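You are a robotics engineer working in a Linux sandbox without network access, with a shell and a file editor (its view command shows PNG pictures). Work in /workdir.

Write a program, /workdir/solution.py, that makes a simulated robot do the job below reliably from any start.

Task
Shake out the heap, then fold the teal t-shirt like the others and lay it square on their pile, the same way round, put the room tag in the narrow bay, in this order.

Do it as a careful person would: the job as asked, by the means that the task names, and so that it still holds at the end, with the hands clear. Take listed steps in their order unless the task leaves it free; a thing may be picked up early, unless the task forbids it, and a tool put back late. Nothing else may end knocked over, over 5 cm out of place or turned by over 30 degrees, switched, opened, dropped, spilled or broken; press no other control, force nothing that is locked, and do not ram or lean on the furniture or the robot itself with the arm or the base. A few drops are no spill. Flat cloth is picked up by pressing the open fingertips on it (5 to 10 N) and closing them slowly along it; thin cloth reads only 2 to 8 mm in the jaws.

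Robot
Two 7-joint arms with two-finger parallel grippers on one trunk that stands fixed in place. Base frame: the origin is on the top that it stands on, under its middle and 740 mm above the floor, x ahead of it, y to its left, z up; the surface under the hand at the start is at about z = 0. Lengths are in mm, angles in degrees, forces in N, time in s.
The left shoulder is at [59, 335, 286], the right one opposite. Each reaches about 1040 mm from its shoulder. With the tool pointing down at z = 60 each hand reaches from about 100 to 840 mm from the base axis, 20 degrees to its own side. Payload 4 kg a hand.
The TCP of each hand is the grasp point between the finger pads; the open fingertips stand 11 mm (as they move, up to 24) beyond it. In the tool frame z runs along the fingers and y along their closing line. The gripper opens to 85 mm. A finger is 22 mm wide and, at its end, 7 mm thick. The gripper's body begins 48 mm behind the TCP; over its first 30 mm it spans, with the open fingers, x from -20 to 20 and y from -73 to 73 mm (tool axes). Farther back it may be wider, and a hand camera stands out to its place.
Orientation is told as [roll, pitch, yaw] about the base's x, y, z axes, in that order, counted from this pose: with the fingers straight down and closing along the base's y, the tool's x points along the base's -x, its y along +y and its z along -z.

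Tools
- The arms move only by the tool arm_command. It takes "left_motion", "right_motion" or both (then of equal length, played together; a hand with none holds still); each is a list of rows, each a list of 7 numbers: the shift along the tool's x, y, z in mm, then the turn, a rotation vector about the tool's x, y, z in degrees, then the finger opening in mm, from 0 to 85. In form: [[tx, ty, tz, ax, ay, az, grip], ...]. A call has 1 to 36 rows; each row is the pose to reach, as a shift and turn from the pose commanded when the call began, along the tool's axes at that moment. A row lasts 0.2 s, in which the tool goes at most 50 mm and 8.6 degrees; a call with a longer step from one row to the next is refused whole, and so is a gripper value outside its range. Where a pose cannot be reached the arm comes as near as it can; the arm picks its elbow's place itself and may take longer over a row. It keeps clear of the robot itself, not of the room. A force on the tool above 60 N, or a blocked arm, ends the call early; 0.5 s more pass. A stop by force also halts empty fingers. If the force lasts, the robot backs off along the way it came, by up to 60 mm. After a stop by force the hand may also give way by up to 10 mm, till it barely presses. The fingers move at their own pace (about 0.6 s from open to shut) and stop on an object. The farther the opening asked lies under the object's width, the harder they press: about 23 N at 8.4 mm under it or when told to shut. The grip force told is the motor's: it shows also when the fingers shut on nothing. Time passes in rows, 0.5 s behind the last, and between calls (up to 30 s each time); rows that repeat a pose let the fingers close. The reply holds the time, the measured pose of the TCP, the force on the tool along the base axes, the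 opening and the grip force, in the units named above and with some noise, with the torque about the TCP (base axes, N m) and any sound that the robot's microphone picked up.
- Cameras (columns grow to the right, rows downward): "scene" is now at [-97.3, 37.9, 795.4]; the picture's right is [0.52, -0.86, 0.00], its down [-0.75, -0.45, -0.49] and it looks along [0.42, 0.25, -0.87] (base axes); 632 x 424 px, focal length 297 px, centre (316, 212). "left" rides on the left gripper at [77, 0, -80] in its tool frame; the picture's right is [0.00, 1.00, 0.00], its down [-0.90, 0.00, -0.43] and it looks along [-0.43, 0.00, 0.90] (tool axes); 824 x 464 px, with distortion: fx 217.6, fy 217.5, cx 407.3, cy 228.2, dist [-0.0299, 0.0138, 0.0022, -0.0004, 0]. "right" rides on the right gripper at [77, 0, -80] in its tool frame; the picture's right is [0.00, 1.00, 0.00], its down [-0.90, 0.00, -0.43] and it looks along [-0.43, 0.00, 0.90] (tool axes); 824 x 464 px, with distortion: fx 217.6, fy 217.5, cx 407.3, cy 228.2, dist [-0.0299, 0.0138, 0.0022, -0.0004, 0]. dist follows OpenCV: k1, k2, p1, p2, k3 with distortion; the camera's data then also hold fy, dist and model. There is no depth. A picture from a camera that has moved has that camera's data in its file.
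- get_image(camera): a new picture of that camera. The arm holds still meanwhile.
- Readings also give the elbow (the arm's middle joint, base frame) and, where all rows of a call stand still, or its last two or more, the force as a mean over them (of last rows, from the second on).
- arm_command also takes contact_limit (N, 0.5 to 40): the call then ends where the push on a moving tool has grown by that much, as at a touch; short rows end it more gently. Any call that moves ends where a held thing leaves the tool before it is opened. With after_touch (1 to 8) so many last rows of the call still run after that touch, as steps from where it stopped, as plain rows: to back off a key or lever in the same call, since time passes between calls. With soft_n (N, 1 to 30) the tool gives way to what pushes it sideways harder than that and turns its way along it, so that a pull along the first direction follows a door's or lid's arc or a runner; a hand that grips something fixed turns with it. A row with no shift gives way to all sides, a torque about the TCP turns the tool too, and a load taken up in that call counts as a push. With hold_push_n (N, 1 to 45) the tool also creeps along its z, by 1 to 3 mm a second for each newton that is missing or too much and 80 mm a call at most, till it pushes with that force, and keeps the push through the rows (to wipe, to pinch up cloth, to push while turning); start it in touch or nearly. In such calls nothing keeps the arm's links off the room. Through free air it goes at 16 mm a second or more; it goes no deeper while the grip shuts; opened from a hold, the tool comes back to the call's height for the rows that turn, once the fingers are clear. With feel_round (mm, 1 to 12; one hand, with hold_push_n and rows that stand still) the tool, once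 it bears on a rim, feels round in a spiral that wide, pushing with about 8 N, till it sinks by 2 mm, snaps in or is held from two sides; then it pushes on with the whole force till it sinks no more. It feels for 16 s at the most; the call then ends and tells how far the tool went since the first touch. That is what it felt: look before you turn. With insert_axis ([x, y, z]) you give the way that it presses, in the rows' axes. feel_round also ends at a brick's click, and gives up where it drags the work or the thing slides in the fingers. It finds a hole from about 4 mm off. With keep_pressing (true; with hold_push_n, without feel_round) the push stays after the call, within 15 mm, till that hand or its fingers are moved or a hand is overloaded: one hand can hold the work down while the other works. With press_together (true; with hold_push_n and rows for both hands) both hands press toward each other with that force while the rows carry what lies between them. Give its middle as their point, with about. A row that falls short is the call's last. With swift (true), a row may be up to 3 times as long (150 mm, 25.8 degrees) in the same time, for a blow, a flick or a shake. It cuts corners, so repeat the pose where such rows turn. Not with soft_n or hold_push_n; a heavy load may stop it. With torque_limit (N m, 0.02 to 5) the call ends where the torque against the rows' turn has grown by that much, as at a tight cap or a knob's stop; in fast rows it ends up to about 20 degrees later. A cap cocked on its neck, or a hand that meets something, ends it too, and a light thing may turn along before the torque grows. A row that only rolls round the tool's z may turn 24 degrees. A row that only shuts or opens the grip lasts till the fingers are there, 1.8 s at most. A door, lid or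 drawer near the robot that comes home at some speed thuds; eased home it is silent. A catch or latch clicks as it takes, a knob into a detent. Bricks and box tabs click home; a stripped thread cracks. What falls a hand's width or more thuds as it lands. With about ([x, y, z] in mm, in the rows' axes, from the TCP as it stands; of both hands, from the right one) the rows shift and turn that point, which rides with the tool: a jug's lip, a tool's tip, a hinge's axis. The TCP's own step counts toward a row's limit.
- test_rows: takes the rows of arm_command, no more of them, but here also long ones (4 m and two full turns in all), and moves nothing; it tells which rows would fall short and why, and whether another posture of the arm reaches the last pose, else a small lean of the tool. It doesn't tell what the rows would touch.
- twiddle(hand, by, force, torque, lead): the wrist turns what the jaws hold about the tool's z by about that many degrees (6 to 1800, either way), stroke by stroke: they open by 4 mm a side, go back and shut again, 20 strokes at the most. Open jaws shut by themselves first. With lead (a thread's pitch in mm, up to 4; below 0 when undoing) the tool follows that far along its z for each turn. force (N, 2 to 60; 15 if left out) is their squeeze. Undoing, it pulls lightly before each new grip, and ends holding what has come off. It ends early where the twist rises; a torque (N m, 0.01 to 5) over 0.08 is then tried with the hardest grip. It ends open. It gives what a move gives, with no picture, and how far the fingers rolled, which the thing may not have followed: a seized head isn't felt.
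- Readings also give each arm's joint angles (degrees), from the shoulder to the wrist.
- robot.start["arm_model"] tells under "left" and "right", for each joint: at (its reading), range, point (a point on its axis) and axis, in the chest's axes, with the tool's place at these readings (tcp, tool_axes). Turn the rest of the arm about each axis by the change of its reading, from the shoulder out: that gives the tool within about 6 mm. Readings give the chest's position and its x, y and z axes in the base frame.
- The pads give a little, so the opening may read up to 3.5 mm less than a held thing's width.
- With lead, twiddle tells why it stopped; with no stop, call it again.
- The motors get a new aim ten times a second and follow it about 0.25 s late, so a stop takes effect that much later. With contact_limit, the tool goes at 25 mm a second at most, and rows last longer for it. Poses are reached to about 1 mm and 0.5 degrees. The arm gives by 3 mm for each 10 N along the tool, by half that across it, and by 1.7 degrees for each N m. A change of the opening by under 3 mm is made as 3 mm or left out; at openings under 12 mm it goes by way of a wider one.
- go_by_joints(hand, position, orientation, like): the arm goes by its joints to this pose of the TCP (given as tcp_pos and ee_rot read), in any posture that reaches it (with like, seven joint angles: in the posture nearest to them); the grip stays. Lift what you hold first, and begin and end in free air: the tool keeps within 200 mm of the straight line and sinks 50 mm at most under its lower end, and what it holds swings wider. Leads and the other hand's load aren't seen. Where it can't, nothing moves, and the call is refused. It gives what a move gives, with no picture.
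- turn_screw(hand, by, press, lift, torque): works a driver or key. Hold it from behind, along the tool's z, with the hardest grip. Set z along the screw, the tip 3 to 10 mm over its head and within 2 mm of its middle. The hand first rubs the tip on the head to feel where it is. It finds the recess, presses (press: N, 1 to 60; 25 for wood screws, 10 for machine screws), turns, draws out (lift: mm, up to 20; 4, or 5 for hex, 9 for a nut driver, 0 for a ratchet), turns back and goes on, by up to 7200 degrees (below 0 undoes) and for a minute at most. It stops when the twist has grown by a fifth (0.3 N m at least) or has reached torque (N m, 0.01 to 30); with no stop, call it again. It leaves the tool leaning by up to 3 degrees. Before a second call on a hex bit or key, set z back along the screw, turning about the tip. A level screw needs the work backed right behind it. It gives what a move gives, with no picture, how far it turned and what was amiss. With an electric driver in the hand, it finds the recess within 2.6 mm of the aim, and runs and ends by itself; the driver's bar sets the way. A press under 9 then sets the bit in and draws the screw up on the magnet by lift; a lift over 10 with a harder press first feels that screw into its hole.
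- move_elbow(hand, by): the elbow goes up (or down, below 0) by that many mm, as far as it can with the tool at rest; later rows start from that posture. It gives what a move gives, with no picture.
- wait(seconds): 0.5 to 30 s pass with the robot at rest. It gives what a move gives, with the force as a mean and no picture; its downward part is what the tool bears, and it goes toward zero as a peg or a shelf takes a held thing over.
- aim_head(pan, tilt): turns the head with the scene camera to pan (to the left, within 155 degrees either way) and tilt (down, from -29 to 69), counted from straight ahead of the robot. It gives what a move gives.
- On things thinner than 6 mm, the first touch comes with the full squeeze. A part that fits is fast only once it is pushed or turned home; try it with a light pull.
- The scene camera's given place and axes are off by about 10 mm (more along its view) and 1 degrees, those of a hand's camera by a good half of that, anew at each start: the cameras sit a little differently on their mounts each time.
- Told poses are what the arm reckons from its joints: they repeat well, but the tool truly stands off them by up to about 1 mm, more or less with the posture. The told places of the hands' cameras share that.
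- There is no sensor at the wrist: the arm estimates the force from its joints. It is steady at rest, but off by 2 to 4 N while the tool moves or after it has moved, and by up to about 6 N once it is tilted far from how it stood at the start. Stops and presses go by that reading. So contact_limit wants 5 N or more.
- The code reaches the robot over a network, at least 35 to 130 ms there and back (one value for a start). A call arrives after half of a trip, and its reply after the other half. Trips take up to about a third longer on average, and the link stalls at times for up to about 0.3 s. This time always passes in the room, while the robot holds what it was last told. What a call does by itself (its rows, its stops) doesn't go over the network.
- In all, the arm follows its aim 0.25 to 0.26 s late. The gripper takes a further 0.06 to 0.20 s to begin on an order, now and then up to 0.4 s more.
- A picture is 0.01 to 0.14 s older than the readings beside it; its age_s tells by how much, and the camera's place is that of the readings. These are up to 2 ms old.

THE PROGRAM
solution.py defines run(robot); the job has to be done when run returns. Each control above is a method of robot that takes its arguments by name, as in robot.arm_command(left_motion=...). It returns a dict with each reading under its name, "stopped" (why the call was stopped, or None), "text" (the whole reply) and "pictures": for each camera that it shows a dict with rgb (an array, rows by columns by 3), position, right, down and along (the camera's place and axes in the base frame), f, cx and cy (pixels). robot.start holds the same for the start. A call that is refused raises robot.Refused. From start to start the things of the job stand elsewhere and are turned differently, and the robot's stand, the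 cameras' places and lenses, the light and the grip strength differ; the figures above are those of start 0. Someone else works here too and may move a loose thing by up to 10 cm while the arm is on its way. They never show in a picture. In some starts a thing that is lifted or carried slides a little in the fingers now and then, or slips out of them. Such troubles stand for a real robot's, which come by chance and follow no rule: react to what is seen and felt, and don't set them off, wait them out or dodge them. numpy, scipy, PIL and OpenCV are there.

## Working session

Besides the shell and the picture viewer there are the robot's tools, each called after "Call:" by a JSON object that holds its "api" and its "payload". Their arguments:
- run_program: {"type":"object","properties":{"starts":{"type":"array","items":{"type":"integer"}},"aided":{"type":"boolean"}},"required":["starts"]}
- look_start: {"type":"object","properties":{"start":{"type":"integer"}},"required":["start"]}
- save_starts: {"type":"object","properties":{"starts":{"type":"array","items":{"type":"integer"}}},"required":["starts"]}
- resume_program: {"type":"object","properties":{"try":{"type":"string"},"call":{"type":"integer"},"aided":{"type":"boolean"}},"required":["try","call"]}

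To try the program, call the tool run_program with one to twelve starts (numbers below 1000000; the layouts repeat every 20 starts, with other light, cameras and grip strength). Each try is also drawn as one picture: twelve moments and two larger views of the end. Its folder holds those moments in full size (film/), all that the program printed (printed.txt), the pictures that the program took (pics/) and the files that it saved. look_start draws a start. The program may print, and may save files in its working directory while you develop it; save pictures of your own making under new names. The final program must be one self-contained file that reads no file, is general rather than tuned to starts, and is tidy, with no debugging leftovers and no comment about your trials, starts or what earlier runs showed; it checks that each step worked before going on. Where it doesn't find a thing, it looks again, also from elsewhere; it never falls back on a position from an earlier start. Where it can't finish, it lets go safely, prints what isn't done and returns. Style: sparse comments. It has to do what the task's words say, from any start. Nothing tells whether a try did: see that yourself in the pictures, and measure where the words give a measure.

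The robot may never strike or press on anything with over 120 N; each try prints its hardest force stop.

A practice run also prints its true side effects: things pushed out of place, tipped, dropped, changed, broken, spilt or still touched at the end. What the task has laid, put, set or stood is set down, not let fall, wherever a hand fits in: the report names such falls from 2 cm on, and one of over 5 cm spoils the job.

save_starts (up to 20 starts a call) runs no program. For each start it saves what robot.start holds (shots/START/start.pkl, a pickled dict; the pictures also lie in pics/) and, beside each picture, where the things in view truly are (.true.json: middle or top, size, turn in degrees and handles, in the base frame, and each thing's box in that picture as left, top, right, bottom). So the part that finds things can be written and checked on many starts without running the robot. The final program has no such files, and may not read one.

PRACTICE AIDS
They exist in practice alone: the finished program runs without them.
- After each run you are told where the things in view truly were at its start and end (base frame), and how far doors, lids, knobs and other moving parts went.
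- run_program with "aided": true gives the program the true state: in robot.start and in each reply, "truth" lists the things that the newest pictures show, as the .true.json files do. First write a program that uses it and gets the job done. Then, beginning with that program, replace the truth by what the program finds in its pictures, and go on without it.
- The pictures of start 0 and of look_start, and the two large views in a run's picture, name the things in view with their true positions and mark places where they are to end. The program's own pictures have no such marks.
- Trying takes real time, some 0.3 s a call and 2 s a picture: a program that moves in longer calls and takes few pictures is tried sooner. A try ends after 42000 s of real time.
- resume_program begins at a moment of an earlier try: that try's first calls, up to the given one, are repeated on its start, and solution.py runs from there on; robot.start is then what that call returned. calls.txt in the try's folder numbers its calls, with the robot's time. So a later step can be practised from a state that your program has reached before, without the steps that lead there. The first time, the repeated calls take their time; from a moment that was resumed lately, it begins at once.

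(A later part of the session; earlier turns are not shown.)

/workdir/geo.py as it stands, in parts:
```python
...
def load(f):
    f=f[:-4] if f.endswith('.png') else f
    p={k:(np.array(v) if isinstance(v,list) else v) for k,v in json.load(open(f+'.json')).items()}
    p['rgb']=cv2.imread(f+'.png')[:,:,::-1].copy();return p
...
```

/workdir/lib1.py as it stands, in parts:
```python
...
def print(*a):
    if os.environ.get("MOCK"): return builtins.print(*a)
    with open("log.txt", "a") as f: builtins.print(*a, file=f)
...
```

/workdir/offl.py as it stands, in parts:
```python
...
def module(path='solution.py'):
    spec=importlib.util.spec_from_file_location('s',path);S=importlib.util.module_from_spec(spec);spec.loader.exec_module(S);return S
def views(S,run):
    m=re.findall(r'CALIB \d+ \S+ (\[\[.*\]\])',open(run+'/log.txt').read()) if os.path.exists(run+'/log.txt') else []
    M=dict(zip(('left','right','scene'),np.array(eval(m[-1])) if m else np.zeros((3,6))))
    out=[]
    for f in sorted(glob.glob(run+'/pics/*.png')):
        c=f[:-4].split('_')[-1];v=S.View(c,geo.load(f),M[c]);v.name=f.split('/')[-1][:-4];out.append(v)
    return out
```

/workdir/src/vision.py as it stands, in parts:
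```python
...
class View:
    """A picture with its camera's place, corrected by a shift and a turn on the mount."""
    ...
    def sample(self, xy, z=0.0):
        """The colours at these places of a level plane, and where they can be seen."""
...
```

```bash
cd /workdir; cat mock1.py; cat offl.py msheet.py geo.py; nproc; free -g; ls runs/008_start11 runs/008_start11/pics | head -80
```

```text
"""Offline stand-in: kinematics + single-layer PBD cloth + crude renderer. For logic tests only."""
import pickle,json,glob,sys,os,numpy as np,cv2
from kin import *
R0=np.diag([-1.,1,-1])
EDGE={0:-335,3:-435,11:-435,18:-435,**{k:-385 for k in(1,2,5,9,10,15,17,19)},**{k:-485 for k in(4,6,7,8,12,16,13,14)}}
def uv(u,v): return np.array([u-v,u+v])/2**.5
def dirn(a): return np.array([np.cos(np.radians(a)),np.sin(np.radians(a))])
SHAPE=np.array([(-157,-208),(157,-208),(157,45),(185,15),(232,68),(150,175),(54,208),(30,192),(-30,192),(-54,208),(-150,175),(-232,68),(-185,15),(-157,45)],np.float32)
class Cloth:
    def __init__(s,h=15.6):
        I,J=np.meshgrid(np.arange(-15,16),np.arange(-13,14),indexing='ij');P=np.stack([I*h,J*16.],-1)
        ok=np.array([[cv2.pointPolygonTest(SHAPE,tuple(map(float,p)),True)>-6 for p in r] for r in P])
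        idx=-np.ones(ok.shape,int);idx[ok]=np.arange(ok.sum());s.rest=P[ok];s.sets=[]
        def at(di,dj): return np.pad(idx,2,constant_values=-1)[2+di:2+di+ok.shape[0],2+dj:2+dj+ok.shape[1]]
        for di,dj,k in((1,0,1),(0,1,1),(1,1,.8),(1,-1,.8),(2,0,.01),(0,2,.01)):
            B=at(di,dj);m=ok&(B>=0);c=((I//max(di,1)) if di else (J//dj))%2
            for par in(0,1):
                a,b=idx[m&(c==par)],B[m&(c==par)];s.sets.append((a,b,np.linalg.norm(s.rest[a]-s.rest[b],axis=1),k))
        q=np.stack([idx,at(1,0),at(1,1),at(0,1)],-1).reshape(-1,4);t=np.vstack([q[:,[0,1,2]],q[:,[0,2,3]],q[:,[0,1,3]],q[:,[1,2,3]]]);s.tri=t[(t>=0).all(1)]
        s.x=np.c_[s.rest,np.ones(len(s.rest))];s.v=s.x*0;s.pins={};s.floor=lambda x:np.ones(len(x));s.calm=0
        near=lambda p:int(np.argmin(np.linalg.norm(s.rest-p,axis=1)))
        s.own=[near(p) for p in((-157,-208),(157,-208),(232,68),(-232,68))];s.neck=near((0,192))
    def step(s,T,targets):
        n=int(T*600);dt=T/n;x,v=s.x,s.v
        ids=np.concatenate([s.pins[h][0] for h in targets]+[np.zeros(0,int)]).astype(int)
        if not len(ids) and s.calm>2: return
        a0=x[ids].copy();a1=np.vstack([targets[h] for h in targets]+[np.zeros((0,3))])
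        for k in range(n):
            if k%10==0: fl=s.floor(x)
            v[:,2]-=9810*dt;v*=1-4*dt;p=x+v*dt;goal=a0+(a1-a0)*(k+1)/n;p[ids]=goal
            for a,b,L,st in s.sets:
                d=p[b]-p[a];l=np.sqrt((d*d).sum(1))+1e-9;d*=(st*.5*(1-L/l))[:,None];p[a]+=d;p[b]-=d
                if st==1:p[ids]=goal
            pen=np.maximum(fl-p[:,2],0);p[:,2]+=np.minimum(pen,2);t=p[:,:2]-x[:,:2];l=np.sqrt((t*t).sum(1))+1e-9
            p[:,:2]-=t*np.minimum(1,1.2*np.minimum(pen,1)/l)[:,None];p[ids]=goal
            v=(p-x)/dt;x=p
        s.x,s.v=x,v;s.calm=0 if len(ids) else s.calm+1
class Mock:
    class Refused(Exception):pass
    def __init__(s,n,seed=0):
        s.rng=np.random.default_rng(n+seed);n%=20
        s.start=pickle.load(open(f'/workdir/shots/{n}/start.pkl','rb'));s.T={}
        for f in glob.glob(f'/workdir/shots/{n}/pics/*.true.json'):
            for t in json.load(open(f))['things']: s.T[t['name']]=t
        b=s.T['narrow bay'];e=dirn(b['yaw']);f=np.array([-e[1],e[0]]);c=np.array(b['top'][:2])
        for k,p,sz,z in(('washing tray',c+127*f-2.5*e,[226,320,18],[0,18]),('folded yellow t-shirt',c+153*f,[189,229,21],[27,48]),('folded red t-shirt',c+158*f,[189,229,21],[4,28])):
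            s.T.setdefault(k,dict(name=k,centre=[*p,np.mean(z)],size=sz,yaw=b['yaw'],foot_top_z=z))
        s.arm={h:Arm(s.start['arm_model'][h]) for h in('left','right')}
        s.w={'left':85.,'right':85.};s.t=0;s.swept={h:set() for h in s.w};s.tagheld=None;s.edge=EDGE[n];s.awake=0;s.drop=None;s.warn={}
        s.scene=dict(s.start['pictures']['scene']);s.head=np.array(s.start['head pan, tilt'],float)
        g=lambda sx,sy:cv2.GaussianBlur(s.rng.normal(size=(1400,1400)).astype(np.float32),(0,0),sx,sigmaY=sy)
        a,b=g(1.5,9),g(3,3);s.tex=np.clip(np.array([205,155,105.])*(1+.05*a/a.std()+.03*b/b.std())[...,None],0,255).astype(np.uint8)
        c=s.cloth=Cloth();H=np.array(s.T['teal t-shirt']['centre'][:2]);own=np.array(s.T['teal t-shirt']['own_corners'])[:,:2]
        e=(own[2]-own[3])/np.linalg.norm(own[2]-own[3]);f=np.array([-e[1],e[0]]);r=c.rest
        px=r[:,0]*.47;py=r[:,1]*.25-15*(abs(r[:,0])>150)
        c.x=np.c_[H+px[:,None]*e+py[:,None]*f,16+13*np.sin(r[:,0]/9)*np.sin(r[:,1]/7.3)*(abs(r[:,0])<170)];c.calm=9;c.floor=s.height
        s.start=dict(s.start);s.start['pictures']={k:s.render(k) for k in s.start['pictures']};s.start['truth']=s.truth()
    def boxes(s):
        T=s.T;t=T['washing tray'];b=T['narrow bay'];out=[(t['centre'][:2],t['size'][:2],t['yaw'],0,18,(190,125,70)),(b['top'][:2],b['size'],b['yaw'],17,18,(165,105,58))]
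        for k,c in(('folded red t-shirt',(170,35,35)),('folded yellow t-shirt',(230,190,45)),('red tape gun',(200,60,25)),('room tag',(240,225,170))):
            if k in T: t=T[k];out.append((t['centre'][:2],t['size'][:2],t['yaw'],*t['foot_top_z'],c))
        return out
    def height(s,x):
        z=np.ones(len(x))
        for c,sz,yaw,z0,z1,_ in s.boxes()[:4]:
            d=dirn(yaw);q=x[:,:2]-c;m=(abs(q@d)<sz[0]/2)&(abs(q@[-d[1],d[0]])<sz[1]/2);z[m]=np.maximum(z[m],z1+1)
        z[(x[:,1]-x[:,0])/2**.5<s.edge]=-740
        return z
    def truth(s):
        c=s.cloth;t=s.T['teal t-shirt'];t.update(centre=c.x.mean(0).round().tolist(),own_corners=c.x[c.own].round().tolist(),neck=c.x[c.neck].round().tolist(),top_z=c.x[:,2].max().round(),lies_open=0)
        return [dict(t) for t in s.T.values()]
    def render(s,cam):
        if cam=='scene': p=dict(s.scene)
        else:
            x,R=s.arm[cam].fk(s.arm[cam].q)[:2];a=np.radians(25.5)
            p=dict(position=x+R@[77,0,-80],right=R@[0,1,0],down=R@[-np.cos(a),0,-np.sin(a)],along=R@[-np.sin(a),0,np.cos(a)],f=217.6,fy=217.6,cx=407.,cy=228.,dist=[0.]*5,rgb=np.zeros((464,824,3)))
        H,W=p['rgb'].shape[:2];A=np.array([p['right'],p['down'],p['along']],float);o=np.array(p['position'],float)
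        U,V=np.meshgrid((np.arange(W)-p['cx'])/p['f'],(np.arange(H)-p['cy'])/p['f']);d=np.stack([U,V,U*0+1],-1)@A
        k=-o[2]/np.minimum(d[...,2],-1e-3);X,Y=o[0]+k*d[...,0],o[1]+k*d[...,1];u,v=(X+Y)/2**.5,(Y-X)/2**.5
        im=cv2.remap(s.tex,np.float32(np.clip(v+700,0,1399)),np.float32(np.clip(u+350,0,1399)),1)
        im[(v<s.edge)|(u>930)|(u<-350)]=(120,50,18);im[v>s.edge+860]=(170,200,110)
        def pr(P):
            q=(np.asarray(P,float)-o)@A.T;z=np.maximum(q[...,2:],5);return np.int32(np.clip(q[...,:2]/z*p['f']+[p['cx'],p['cy']],-5000,5000)*8),q[...,2]
        for c,sz,yaw,z0,z1,col in s.boxes():
            e=dirn(yaw);f=np.array([-e[1],e[0]]);C=np.array([c+a*sz[0]/2*e+b*sz[1]/2*f for a,b in((1,1),(1,-1),(-1,-1),(-1,1))])
            lo,dl=pr(np.c_[C,[z0]*4]);hi,_=pr(np.c_[C,[z1]*4])
            if dl.min()<5: continue
            cv2.fillConvexPoly(im,cv2.convexHull(np.vstack([lo,hi])),[.8*x for x in col],cv2.LINE_AA,3);cv2.fillConvexPoly(im,hi,col,cv2.LINE_AA,3)
        c=s.cloth;P,dep=pr(c.x);t=c.tri;N=np.cross(c.x[t[:,1]]-c.x[t[:,0]],c.x[t[:,2]]-c.x[t[:,0]]);sh=.6+.4*abs(N[:,2])/(np.linalg.norm(N,axis=1)+1e-9)
        for i in np.argsort(c.x[t,2].mean(1)):
            if dep[t[i]].min()>10: cv2.fillConvexPoly(im,P[t[i]],(25*sh[i],130*sh[i],135*sh[i]),8,3)
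        if cam!='scene': im[int(228+.22*217):,200:620]=20
        p['rgb']=im;return p
    def reply(s,**k):
        d={'t':s.t,'stopped':None,'text':'','truth':s.truth(),'pictures':{},'head pan, tilt':list(s.head)}
        for h,a in s.arm.items():
            p,R,P,A=a.fk(a.q);held=s.cloth.pins.get(h)
            w=max(s.w[h],0.1 if held is None else 2.4);w=max(w,s.tagheld[1]) if s.tagheld and s.tagheld[0]==h else w
            d.update({h+'_tcp_pos':list(p.round(1)),h+'_ee_rot':list(Rot.from_matrix(R@R0).as_euler('xyz',degrees=True)),h+'_width':w,h+'_contact_force':[0,0,0],h+'_finger_force':23 if w>s.w[h] else 0,h+'_joint angles':list(a.q),h+'_elbow':list(P[3])})
        d.update(k);return d
    def tick(s,T):
        c=s.cloth;tg={}
        for h,a in s.arm.items():
            p,R=a.fk(a.q)[:2];w=s.w[h];tip=p+R[:,2]*(np.sqrt(57.15**2-(w/2-5.2)**2)-32.9);q=(c.x-tip)@R
            low=tip[2]<s.height(tip[None])[0]+14
            if s.drop and s.t>s.drop[1] and h==s.drop[0] and h in c.pins: print('  MOCK slip',h);del c.pins[h];s.drop=None
            if h in c.pins:
                if w>10: del c.pins[h]
            elif w>8: s.swept[h]=(s.swept[h] if low else set())|(set(np.flatnonzero((abs(q[:,0])<13)&(abs(q[:,1])<w/2+4)&(q[:,2]<14)&(q[:,2]>-45))) if low else set())
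            elif s.swept[h]:
                ids=np.array(sorted(s.swept[h]));s.swept[h]=set();y=q[ids,1]
                c.pins[h]=(ids,np.c_[q[ids,0],(y-y.mean())*.15,-3-.7*(np.ptp(y)/2-abs(y-(y.max()+y.min())/2))])
            if h in c.pins: tg[h]=tip+c.pins[h][1]@R.T
            t=s.T['room tag'];g=(np.array(t['centre'])-p)@R;e=np.r_[dirn(t['yaw']),0];ww=75*abs(e@R[:,1])+32*abs(np.cross([0,0,1],e)@R[:,1])
            if s.tagheld and s.tagheld[0]==h:
                cen=p+R@s.tagheld[2];e=R@s.tagheld[3];t.update(centre=cen.tolist(),yaw=np.degrees(np.arctan2(e[1],e[0])),foot_top_z=[cen[2]-8.5,cen[2]+8.5])
                if w>s.tagheld[1]: s.tagheld=None;print('  MOCK tag let go',cen.round(),round(t['yaw']),'bay',s.T['narrow bay']);t['foot_top_z']=[max(z,19) for z in t['foot_top_z']] if cen[2]>12 else t['foot_top_z']
            elif not s.tagheld and abs(g[0])<16 and abs(g[1])<45 and -10<g[2]<30 and w<ww: g[1]=0;s.tagheld=(h,ww,g,e@R)
            if np.hypot(*tip[:2])<75: s.warn['MAST']=(h,tip.round())
        if len(tg)==2:
            (a,_),(b,_)=c.pins['left'],c.pins['right'];ex=np.linalg.norm(tg['left'].mean(0)-tg['right'].mean(0))-np.linalg.norm(c.rest[a][:,None]-c.rest[b],axis=-1).min()
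            if ex>25: s.warn['STRETCH']=max(s.warn.get('STRETCH',0),round(ex))
        (pl,Rl),(pr,Rr)=[a.fk(a.q)[:2] for a in s.arm.values()]
        B=np.array([[0,0,0],[0,45,-60],[0,-45,-60],[75,0,-90],[0,0,-130],[0,0,-220],[0,0,-310]]);r=np.array([15,30,30,32,48,48,50])
        gap=(np.linalg.norm((pl+B@Rl.T)[:,None]-(pr+B@Rr.T),axis=-1)-r[:,None]-r).min()
        if gap<10: s.warn['HANDS']=min(s.warn.get('HANDS',(99,)),(round(gap),pl.round().tolist(),pr.round().tolist()))
        s.awake+=T*(bool(tg) or c.calm<=2);c.step(T,tg);s.t+=T
    def arm_command(s,left_motion=None,right_motion=None,**kw):
        M={h:m for h,m in(('left',left_motion),('right',right_motion)) if m}
        base={h:s.arm[h].fk(s.arm[h].q)[:2] for h in M};n=len(list(M.values())[0]);assert n<=36 and all(len(m)==n for m in M.values())
        k=3 if kw.get('swift') else 1;worst={};assert not(kw.get('swift') and kw.get('hold_push_n'))
        for h,m in M.items():
            m=np.array([[0]*7]+m);assert np.linalg.norm(np.diff(m[:,:3],axis=0),axis=1).max()<=50*k;assert 0<=m[:,6].min() and m[:,6].max()<=85
            r=Rot.from_rotvec(m[:,3:6],degrees=True);d=(r[:-1].inv()*r[1:]).as_rotvec(degrees=True)
            assert np.linalg.norm(d,axis=1).max()<=8.6*k,d
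        for i in range(n):
            for h,m in M.items():
                p=base[h][0]+base[h][1]@m[i][:3];R=base[h][1]@Rot.from_rotvec(m[i][3:6],degrees=True).as_matrix()
                if kw.get('hold_push_n'): p=p+R[:,2]*(p[2]-s.height(p[None])[0]-22*-R[2,2])/-R[2,2]
                a=s.arm[h];q,e,er,P=a.ik(p,R);dq=np.abs(q-a.q).max();a.q=q;s.w[h]=m[i][6]
                if e>3 or er>2 or dq>25*k: worst[h]=(i,n,p.round(),round(e),round(er),round(dq),q.round())
            s.tick(.2)
        for h,w in worst.items():print('  !!SHORT',h,*w)
        s.tick(.4);s.tick(.4)
        if s.warn: print('  !!',s.warn);s.warn={}
        return s.reply()
    def get_image(s,camera): s.tick(.15);return dict(stopped=None,text='',truth=s.truth(),pictures={camera:s.render(camera)})
    def aim_head(s,pan,tilt):
        def F(p,t): return Rot.from_euler('yz',[t,p],degrees=True).as_matrix()
        Q=F(pan,tilt)@F(*s.head).T;Z=F(pan-s.head[0],0);s.head=np.array([pan,tilt],float)
        for k in('right','down','along'): s.scene[k]=Q@s.scene[k]
        s.tick(1);return s.reply()
    def move_elbow(s,hand,by):
        a=s.arm[hand];p,R=a.fk(a.q)[:2]
        for k in range(60): a.q=a.ik(p,R,up=.3)[0]
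        s.tick(1.2);return s.reply()
    def wait(s,seconds): s.tick(seconds);return s.reply()
if __name__=='__main__':
    import importlib.util,shutil
    for n in map(int,sys.argv[1:]):
        d=os.environ['MOCK']=f'/tmp/mock{n}';shutil.rmtree(d,True);os.makedirs(d)
        spec=importlib.util.spec_from_file_location('s',os.environ.get('SOL','solution.py'));S=importlib.util.module_from_spec(spec);spec.loader.exec_module(S)
        m=Mock(n)
        if os.environ.get('DROP'): h,t=os.environ['DROP'].split(',');m.drop=(h,float(t))
        if os.environ.get('FLAT'):
            sv=S.survey
            def survey(arms,eyes,centre,axis,name,*a,**k):
                if name=='flat': r=m.cloth.rest;m.cloth.x=np.c_[uv(315,-205)+r[:,1:]*dirn(47)+r[:,:1]*dirn(137),np.ones(len(r))]
                return sv(arms,eyes,centre,axis,name,*a,**k)
            S.survey=survey
        S.run(m);print('== start',n,'t %.0f awake %.0f'%(m.t,m.awake))
"""Offline access to a run's pictures as calibrated views."""
import os,re,glob,numpy as np,geo,importlib.util
os.environ.setdefault('MOCK','/tmp')
def module(path='solution.py'):
    spec=importlib.util.spec_from_file_location('s',path);S=importlib.util.module_from_spec(spec);spec.loader.exec_module(S);return S
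def views(S,run):
    m=re.findall(r'CALIB \d+ \S+ (\[\[.*\]\])',open(run+'/log.txt').read()) if os.path.exists(run+'/log.txt') else []
    M=dict(zip(('left','right','scene'),np.array(eval(m[-1])) if m else np.zeros((3,6))))
    out=[]
    for f in sorted(glob.glob(run+'/pics/*.png')):
        c=f[:-4].split('_')[-1];v=S.View(c,geo.load(f),M[c]);v.name=f.split('/')[-1][:-4];out.append(v)
    return out
import sys,glob,cv2,numpy as np,os
# contact sheet of the program's map snaps, turned so that u is up and v is left
def rot(im,u0=-60,u1=900,v0=-540,v1=360,s=2.4):
    U,V=np.meshgrid(np.arange(u1,u0,-s),np.arange(v1,v0,-s),indexing='ij');X,Y=(U-V)/2**.5,(U+V)/2**.5
    return cv2.remap(im,np.float32((Y+600)/1.5),np.float32((X+150)/1.5),cv2.INTER_AREA)
def make(fs,out,cols=4,**k):
    ims=[]
    for f in fs:
        r=rot(cv2.imread(f),**k);cv2.putText(r,f.split('/')[-2][-7:]+' '+os.path.basename(f)[:-4],(4,14),0,0.45,(255,255,255),1);ims.append(r)
    while len(ims)%cols: ims.append(ims[0]*0)
    cv2.imwrite(out,np.vstack([np.hstack(ims[i:i+cols]) for i in range(0,len(ims),cols)]))
if __name__=='__main__':
    make([f for f in sorted(glob.glob(sys.argv[1]+'/s[0-9]*.jpg')) if not f.endswith('R.jpg')],'view/a.png',5,s=3)
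import numpy as np, cv2
def project(p,P):
    P=np.asarray(P,float); d=P-p['position']
    x=d@p['right']; y=d@p['down']; z=d@p['along']
    z=np.where(z<1,np.nan,z)
    x=x/z;y=y/z
    if 'dist' in p:
        k1,k2,p1,p2,k3=p['dist']; r2=x*x+y*y
        q=1+k1*r2+k2*r2*r2+k3*r2**3
        x,y=x*q+2*p1*x*y+p2*(r2+2*x*x), y*q+p1*(r2+2*y*y)+2*p2*x*y
    return np.stack([p['cx']+p['f']*x,p['cy']+p.get('fy',p['f'])*y],-1)
def ortho(p,x0,x1,y0,y1,z=0,s=1.0):
    xs=np.arange(x1,x0,-s); ys=np.arange(y1,y0,-s)
    X,Y=np.meshgrid(xs,ys,indexing='ij')
    uv=np.nan_to_num(project(p,np.stack([X,Y,X*0+z],-1)),nan=-1).astype(np.float32)
    return cv2.remap(p['rgb'],uv[...,0],uv[...,1],cv2.INTER_CUBIC)
import json,glob
def load(f):
    f=f[:-4] if f.endswith('.png') else f
    p={k:(np.array(v) if isinstance(v,list) else v) for k,v in json.load(open(f+'.json')).items()}
    p['rgb']=cv2.imread(f+'.png')[:,:,::-1].copy();return p
def ortho_uv(p,u0,u1,v0,v1,z=0,s=1.0):
    U,V=np.meshgrid(np.arange(u1,u0,-s),np.arange(v1,v0,-s),indexing='ij')
    uv=np.nan_to_num(project(p,np.stack([(U-V)/2**.5,(U+V)/2**.5,U*0+z],-1)),nan=-1).astype(np.float32)
    return cv2.remap(p['rgb'],uv[...,0],uv[...,1],cv2.INTER_CUBIC)
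def touv(P):
    P=np.asarray(P,float);return np.stack([(P[...,0]+P[...,1])/2**.5,(P[...,1]-P[...,0])/2**.5],-1)
2
               total        used        free      shared  buff/cache   available
Mem:               3           0           3           0           0           3
Swap:              0           0           0
runs/008_start11:
calls.txt
film
film.png
flat.pkl
log.txt
pics
printed.txt
s01_heap.jpg
s02_strip.jpg
s03_diag.jpg
s04_diagR.jpg
s05_shoulders.jpg
s06_flat.jpg
s07_flatR.jpg
s08_side-1.jpg
s09_side-1R.jpg
s10_side1.jpg
s11_side1R.jpg
s12_half.jpg
s13_halfR.jpg
s14_final.jpg
solution.py

runs/008_start11/pics:
000_left.json
000_left.png
000_right.json
000_right.png
000_scene.json
000_scene.png
002_left.json
002_left.png
003_right.json
003_right.png
006_left.json
006_left.png
007_right.json
007_right.png
009_left.json
009_left.png
010_right.json
010_right.png
014_left.json
014_left.png
022_right.json
022_right.png
033_left.json
033_left.png
034_right.json
034_right.png
035_left.json
035_left.png
045_scene.json
045_scene.png
049_left.json
049_left.png
050_right.json
050_right.png
060_left.json
060_left.png
061_right.json
061_right.png
070_left.json
070_left.png
071_right.json
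071_right.png
085_left.json
085_left.png
086_right.json
086_right.png
095_right.json
095_right.png
096_scene.json
096_scene.png
101_left.json
101_left.png
102_right.json
102_right.png
```

```bash
cd /workdir; python msheet.py runs/008_start11; cp view/a.png view/b.png; python msheet.py runs/008_start8; cat runs/008_start11/printed.txt | tail -30; grep -v "^\[[0-9]*\] MOVE" runs/008_start11/log.txt | cut -c1-260 | head -60
```

```text
[0] VARIANT 125 across on collar fold
[12] TRUTH left [[458, 614, 1], [502, 673, 1], [615, 644, 1], [415, 688, 1], [583, 721, 5]] 0.21 111.0 [[628.0, 630.0, 9.0], [609.0, 718.0, 2.0], [388.0, 691.0, 4.0], [403.0, 636.0, 4.0]]
[14] TRUTH right [[458, 614, 1], [502, 673, 1], [615, 644, 1], [415, 688, 1], [583, 721, 5]] 0.21 111.0 [[628.0, 630.0, 9.0], [609.0, 718.0, 2.0], [388.0, 691.0, 4.0], [403.0, 636.0, 4.0]]
[27] TRUTH left [[458, 614, 1], [502, 673, 1], [615, 644, 1], [415, 688, 1], [583, 721, 5]] 0.21 111.0 [[628.0, 630.0, 9.0], [609.0, 718.0, 2.0], [388.0, 691.0, 4.0], [403.0, 636.0, 4.0]]
[30] TRUTH right [[458, 614, 1], [502, 673, 1], [615, 644, 1], [415, 688, 1], [583, 721, 5]] 0.21 111.0 [[628.0, 630.0, 9.0], [609.0, 718.0, 2.0], [388.0, 691.0, 4.0], [403.0, 636.0, 4.0]]
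[41] TRUTH left [[458, 614, 1], [502, 673, 1], [615, 644, 1], [415, 688, 1], [583, 721, 5]] 0.21 111.0 [[628.0, 630.0, 9.0], [609.0, 718.0, 2.0], [388.0, 691.0, 4.0], [403.0, 636.0, 4.0]]
[44] TRUTH right [[458, 614, 1], [502, 673, 1], [615, 644, 1], [415, 688, 1], [583, 721, 5]] 0.21 111.0 [[628.0, 630.0, 9.0], [609.0, 718.0, 2.0], [388.0, 691.0, 4.0], [403.0, 636.0, 4.0]]
[48] CALIB 709 0.33 [[2.87, 3.79, -1.18, -0.52, -0.39, 0.21], [-0.23, 3.24, 11.91, 0.04, -0.13, 0.14], [-13.25, -5.8, -0.23, 0.18, 0.02, -0.12]]
[72] ELBOW left 33 16.0 [-42.0, 45.0, -13.8, 50.3, 10.1, 85.6, 31.3]
[75] TRUTH left [[458, 614, 1], [502, 673, 1], [615, 644, 1], [415, 688, 1], [583, 721, 5]] 0.21 111.0 [[628.0, 630.0, 9.0], [609.0, 718.0, 2.0], [388.0, 691.0, 4.0], [403.0, 636.0, 4.0]]
[807] TRUTH right [[429, -10, 2], [358, 212, 1], [334, 417, 28], [316, 37, 5], [314, 215, 22]] 0.38 59.0 [[434.0, -2.0, 6.0], [353.0, 430.0, 19.0], [292.0, 394.0, 14.0], [316.0, 37.0, 5.0]]
[807] span 424.62903166571493
[1229] TRUTH left [[672, 38, 1], [390, 76, 2], [355, 342, 18], [345, -67, 8], [236, 164, 2]] 0.67 30.0 [[673.0, 46.0, 7.0], [372.0, 365.0, 20.0], [216.0, 214.0, 9.0], [354.0, -75.0, 7.0]]
[1230] TRUTH right [[672, 38, 1], [390, 76, 2], [355, 342, 18], [345, -67, 8], [236, 164, 2]] 0.67 30.0 [[673.0, 46.0, 7.0], [372.0, 365.0, 20.0], [216.0, 214.0, 9.0], [354.0, -75.0, 7.0]]
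[1232] TRUTH left [[672, 38, 1], [390, 76, 2], [355, 342, 18], [345, -67, 8], [236, 164, 2]] 0.67 30.0 [[673.0, 46.0, 7.0], [372.0, 365.0, 20.0], [216.0, 214.0, 9.0], [354.0, -75.0, 7.0]]
[1244] ELBOW left 30 56.2 [25.0, 23.3, -21.8, 132.6, 32.0, 53.8, 12.9]
[1501] TRUTH scene [[345, -173, 2], [192, 58, 2], [330, 270, 1], [562, 30, 1], [513, 218, 36]] 0.87 52.0 [[611.0, 95.0, 11.0], [388.0, 322.0, 1.0], [162.0, 63.0, 5.0], [345.0, -173.0, 2.0]]
[1540] TRUTH left [[346, -173, 2], [192, 59, 2], [330, 270, 1], [563, 29, 1], [535, 237, 2]] 0.91 26.0 [[612.0, 89.0, 7.0], [400.0, 324.0, 4.0], [165.0, 79.0, 3.0], [346.0, -173.0, 2.0]]
[1542] TRUTH right [[346, -173, 2], [192, 59, 2], [330, 270, 1], [563, 29, 1], [535, 237, 2]] 0.91 26.0 [[612.0, 89.0, 7.0], [400.0, 324.0, 4.0], [165.0, 79.0, 3.0], [346.0, -173.0, 2.0]]
[1542] length 453.5380699195697 width 314.3159042460187 axis 47.86240522611175 mid 20.67455702854666
[1542] side -1 {'right': (np.float64(111.64854021442173), np.float64(-431.3921116436652)), 'left': (np.float64(168.31541409473417), np.float64(-169.67700404874205))}
[1551] ELBOW left 30 78.1 [41.4, 48.8, 19.1, 68.3, -15.7, 65.5, -69.8]
[1791] TRUTH left [[307, -134, 3], [192, 59, 2], [330, 270, 1], [470, 105, 19], [535, 236, 2]] 0.73 29.0 [[307.0, -134.0, 3.0], [581.0, 162.0, 12.0], [388.0, 324.0, 3.0], [161.0, 30.0, 7.0]]
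[1793] TRUTH right [[307, -134, 3], [192, 59, 2], [330, 270, 1], [470, 105, 19], [535, 236, 2]] 0.73 29.0 [[307.0, -134.0, 3.0], [581.0, 162.0, 12.0], [388.0, 324.0, 3.0], [161.0, 30.0, 7.0]]
[1793] side 1 {'right': (np.float64(114.91539050060877), np.float64(-409.9452502144778)), 'left': (np.float64(170.22840033438337), np.float64(-139.19005898312432))}
[1981] TRUTH left [[310, -137, 3], [207, 30, 2], [424, 176, 12], [472, 101, 19], [533, 236, 2]] 0.53 43.0 [[310.0, -137.0, 3.0], [581.0, 163.0, 12.0], [456.0, 294.0, 10.0], [199.0, 23.0, 3.0]]
[1983] TRUTH right [[310, -137, 3], [207, 30, 2], [424, 176, 12], [472, 101, 19], [533, 236, 2]] 0.53 43.0 [[310.0, -137.0, 3.0], [581.0, 163.0, 12.0], [456.0, 294.0, 10.0], [199.0, 23.0, 3.0]]
[1983] strip x [(-445, np.float64(-91.0), np.float64(49.0)), (-364, np.float64(-89.0), np.float64(89.0)), (-283, np.float64(-96.0), np.float64(92.0)), (-202, np.float64(-99.0), np.float64(97.0)), (-121, np.float64(-99.0), np.float64(97.0)), (-40, np.float64(-9
TEXT None | t: 107.2 | left_tcp_pos: [469.3, 280.4, 120.4] | left_ee_rot: [0.1, 6.0, 137.6] | left_contact_force: [-2.1, -0.5, -1.5] | left_wrist_torque: [-0.08, -0.17, 0.05] | left_width: 27.5 | left_finger_force: 0.1 | left_joint angles: [-39.7, 47.7, -71.0,
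[1998] ELBOW left 93 109.7 [-10.9, 27.2, -20.1, 113.1, 9.4, 36.6, 28.3]
TEXT None | t: 111.2 | left_tcp_pos: [470.6, 282.6, 121.3] | left_ee_rot: [0.0, 6.0, 137.6] | left_contact_force: [-1.7, -1.4, -0.3] | left_wrist_torque: [0.33, -0.12, 0.07] | left_width: 27.5 | left_finger_force: 0.1 | left_joint angles: [-11.3, 27.2, -20.3, 
TEXT None | t: 112.6 | left_tcp_pos: [470.5, 282.6, 121.2] | left_ee_rot: [0.0, 5.9, 138.1] | left_contact_force: [-1.4, -1.3, -0.8] | left_wrist_torque: [0.22, 0.05, 0.05] | left_width: 27.5 | left_finger_force: 0.0 | left_joint angles: [-11.1, 27.2, -20.1, 1
TEXT None | t: 115.3 | left_tcp_pos: [470.0, 282.8, 47.3] | left_ee_rot: [0.0, 5.9, 138.1] | left_contact_force: [-2.4, -0.6, 1.4] | left_wrist_torque: [0.07, -0.27, 0.15] | left_width: 27.5 | left_finger_force: 0.2 | left_joint angles: [-7.5, 35.9, -15.5, 116
TEXT None | t: 116.0 | left_tcp_pos: [471.0, 283.1, 45.5] | left_ee_rot: [0.0, 5.9, 137.6] | left_contact_force: [-2.5, -0.2, 0.0] | left_wrist_torque: [0.12, -0.36, 0.07] | left_width: 27.5 | left_finger_force: 0.1 | left_joint angles: [-7.6, 36.3, -15.5, 116
[2069] ELBOW right 24 125.7 [55.0, 22.3, 28.5, 81.9, -10.9, 78.4, 21.4]
[2070] TRUTH left [[310, -137, 3], [207, 30, 2], [424, 177, 12], [472, 101, 19], [533, 236, 2]] 0.53 43.0 [[310.0, -137.0, 3.0], [581.0, 163.0, 12.0], [456.0, 294.0, 7.0], [199.0, 23.0, 3.0]]
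[2071] TRUTH right [[310, -137, 3], [207, 30, 2], [424, 177, 12], [472, 101, 19], [533, 236, 2]] 0.53 43.0 [[310.0, -137.0, 3.0], [581.0, 163.0, 12.0], [456.0, 294.0, 7.0], [199.0, 23.0, 3.0]]
[2072] package x -99.34418145680887 100.13767039794458 y -458.6378858484174 -90.7306219472634
[2084] ELBOW left 51 132.1 [7.8, 31.6, -17.2, 103.1, 12.5, 47.0, 11.0]
[2222] TRUTH right [[458, 324, 9], [412, 509, 2], [490, 488, 282], [430, 407, 232], [476, 444, 235]] 0.16 312.0 [[561.0, 413.0, 255.0], [539.0, 510.0, 229.0], [402.0, 509.0, 5.0], [392.0, 377.0, 13.0]]
[2224] TRUTH scene [[458, 324, 9], [412, 509, 2], [490, 488, 282], [431, 407, 232], [476, 444, 235]] 0.16 312.0 [[561.0, 414.0, 254.0], [539.0, 510.0, 229.0], [402.0, 509.0, 5.0], [392.0, 377.0, 13.0]]
[2334] TRUTH left [[469, 341, 2], [507, 511, 8], [714, 348, 96], [556, 286, 18], [679, 327, 67]] 0.35 107.0 [[647.0, 246.0, 58.0], [765.0, 346.0, 58.0], [497.0, 512.0, 12.0], [412.0, 373.0, 16.0]]
[2336] TRUTH right [[469, 341, 2], [507, 511, 8], [714, 348, 96], [556, 286, 18], [679, 327, 67]] 0.35 107.0 [[647.0, 246.0, 58.0], [765.0, 346.0, 58.0], [497.0, 512.0, 12.0], [412.0, 373.0, 16.0]]
[2336] final -123.83726588711676 183.58406939575494 -82.80849946524192 117.56526897949979
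```

View /workdir/view/b.png

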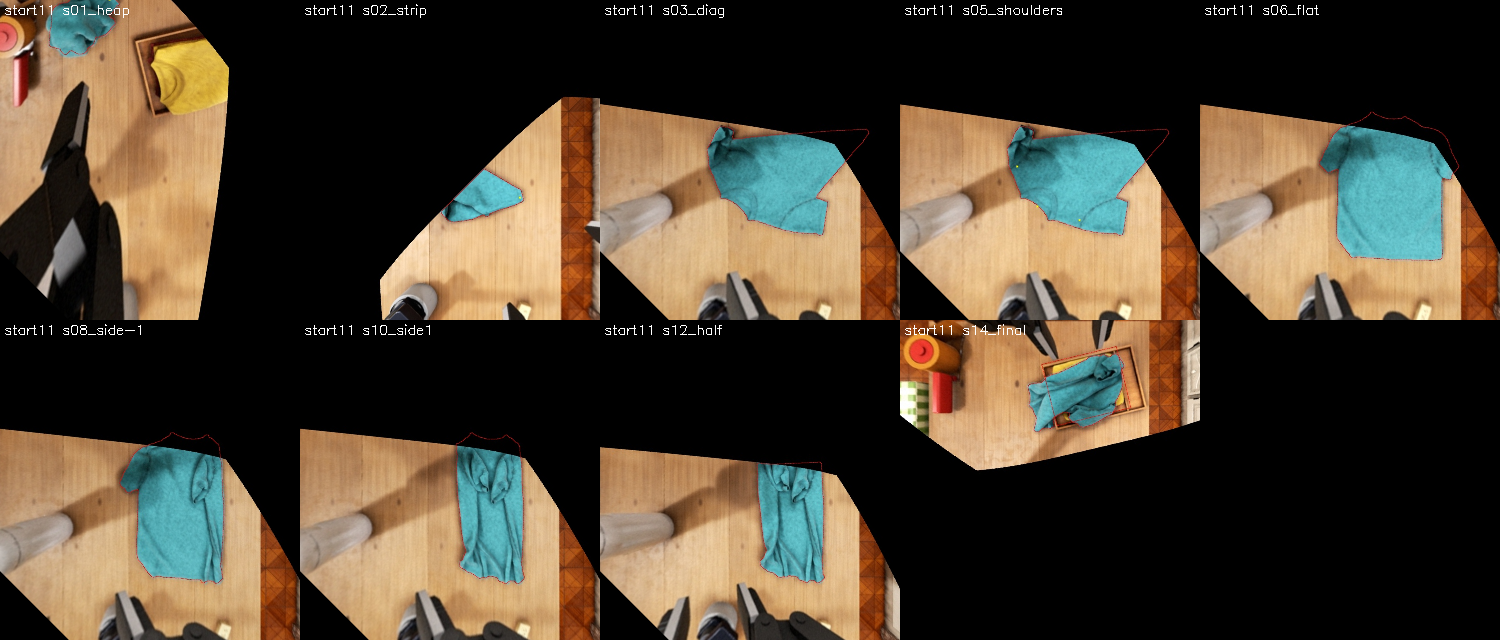

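View /workdir/runs/008_start11/film.png

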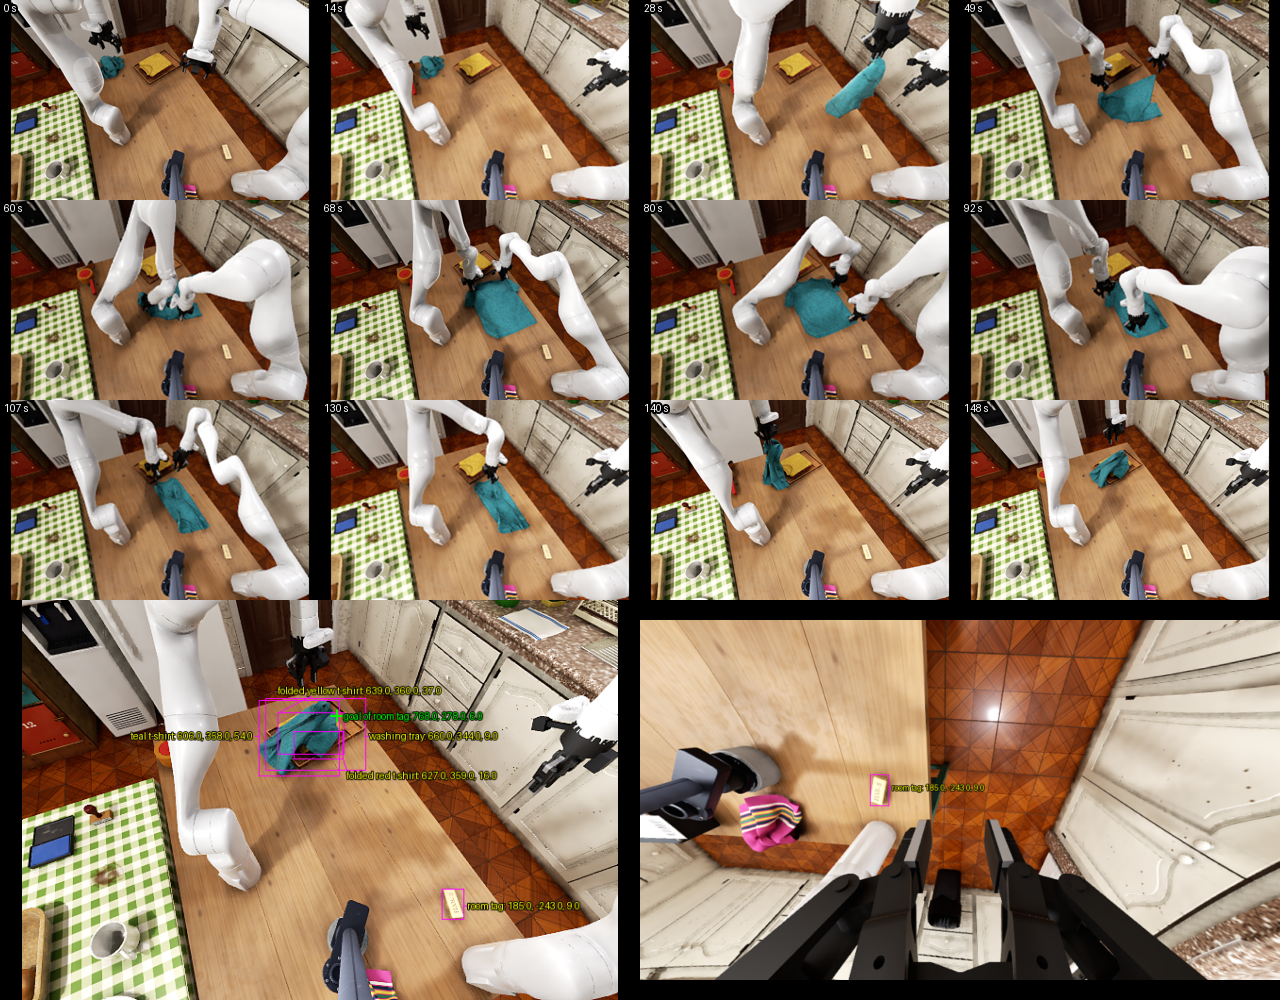

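View /workdir/view/a.png

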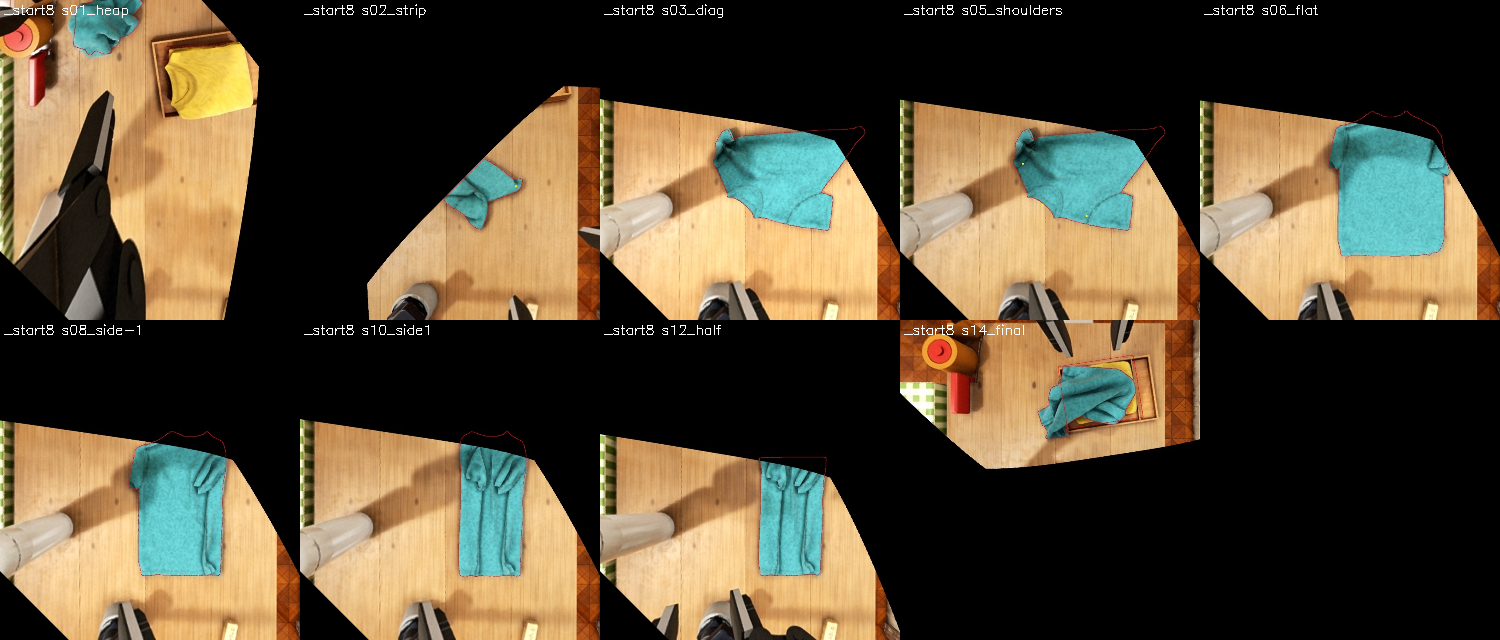

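```bash
cd /workdir; python - <<'E'
import json,glob
T={}
for f in glob.glob('shots/11/pics/*.true.json'):
    for t in json.load(open(f))['things']: T[t['name']]=t
for k,t in T.items():
    t=dict(t);t.pop('box',None);print(t)
E
cat runs/008_start8/calls.txt | cut -c1-110 | sed -n 1,110p | awk 'NR%1==0' | head -5
```

```text
{'name': 'teal t-shirt', 'centre': [509.0, 675.0, 32.0], 'corners': [[628.0, 630.0, 9.0], [609.0, 718.0, 2.0], [388.0, 691.0, 4.0], [403.0, 636.0, 4.0]], 'top_z': 111.0, 'own_corners': [[458.0, 614.0, 1.0], [502.0, 673.0, 1.0], [615.0, 644.0, 1.0], [415.0, 688.0, 1.0]], 'lies_open': 0.21, 'neck': [583.0, 721.0, 5.0]}
{'name': 'room tag', 'centre': [185.0, -243.0, 9.0], 'size': [75.0, 32.0, 17.0], 'yaw': 27.0, 'tilt': 0, 'foot_top_z': [0.0, 17.0]}
{'name': 'narrow bay', 'top': [768.0, 278.0, 6.0], 'size': [212.0, 54.0], 'yaw': 58.0}
{'name': 'folded yellow t-shirt', 'centre': [639.0, 360.0, 37.0], 'size': [189.0, 229.0, 21.0], 'yaw': 59.0, 'tilt': 0, 'foot_top_z': [27.0, 48.0]}
{'name': 'red tape gun', 'centre': [338.0, 756.0, 29.0], 'size': [307.0, 125.0, 58.0], 'yaw': 45.0, 'tilt': 0, 'foot_top_z': [0.0, 58.0], 'handles': [[284.0, 677.0, 29.0]]}
{'name': 'folded red t-shirt', 'centre': [627.0, 359.0, 16.0], 'size': [189.0, 229.0, 21.0], 'yaw': 58.0, 'tilt': 0, 'foot_top_z': [4.0, 28.0]}
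1 1.8 s arm_command
2 1.9 s get_image
3 2.0 s get_image
4 4.0 s arm_command
5 4.0 s get_image
```

```bash
cd /workdir; python - <<'E'
import offl,cv2,numpy as np,glob,pickle
S=offl.module()
print({k:(v['range'] if isinstance(v,dict) and 'range' in v else v) for k,v in enumerate(pickle.load(open('shots/0/start.pkl','rb'))['arm_model']['left']['joints'])} if 'joints' in pickle.load(open('shots/0/start.pkl','rb'))['arm_model']['left'] else pickle.load(open('shots/0/start.pkl','rb'))['arm_model']['left'])
def uvmap(v,u0,u1,v0,v1,z,s):
    U,V=np.meshgrid(np.arange(u1,u0,-s),np.arange(v1,v0,-s),indexing='ij')
    rgb,seen=v.sample(np.stack([(U-V)/2**.5,(U+V)/2**.5],-1),z);return (rgb*seen[...,None])[:,:,::-1]
ims=[]
for n in (0,2,4,6,8,11,13,14,16,17):
    V=offl.views(S,f'runs/003_start{n}')
    v=[x for x in V if x.name=='002_left'][0]
    ims.append(np.ascontiguousarray(uvmap(v,430,880,-520,30,18,1.5)));cv2.putText(ims[-1],str(n),(4,14),0,.5,(255,255,255))
ims+= [ims[0]*0]*2
cv2.imwrite('view/a.png',np.vstack([np.hstack(ims[i:i+4]) for i in (0,4,8)]))
ims=[]
for n in range(20):
    st=pickle.load(open(f'shots/{n}/start.pkl','rb'));v=S.View('scene',st['pictures']['scene'])
    ims.append(np.ascontiguousarray(uvmap(v,-250,350,-560,40,17,2)));cv2.putText(ims[-1],str(n),(4,14),0,.5,(255,255,255))
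cv2.imwrite('view/b.png',np.vstack([np.hstack(ims[i:i+5]) for i in (0,5,10,15)]))
E
```

```text
{'at': [-5.55, 24.04, 35.55, 82.31, -14.01, 78.13, -138.37], 'range': [[-175.0, 175.0], [-126.0, 126.0], [-175.0, 175.0], [2.0, 145.0], [-175.0, 175.0], [-117.0, 117.0], [-175.0, 175.0]], 'point': [[60.0, 330.0, -128.3], [59.5, 335.3, 0.0], [144.2, 350.0, 192.2], [233.3, 353.5, 382.8], [389.6, 484.1, 338.3], [467.2, 552.8, 316.4], [467.3, 552.6, 149.0]], 'axis': [[0.0, 0.0, -1.0], [-0.0968, 0.9953, 0.0], [0.4055, 0.0394, 0.9133], [-0.6072, 0.7584, 0.2368], [0.7314, 0.65, -0.2063], [-0.6643, 0.7475, 0.0], [-0.0004, -0.0004, -1.0]], 'slides': [False, False, False, False, False, False, False], 'tcp': [467.2, 552.6, 6.9], 'tool_axes': [[-1.0, 0.0, 0.0004], [0.0, 1.0, -0.0004], [-0.0004, -0.0004, -1.0]]}
```

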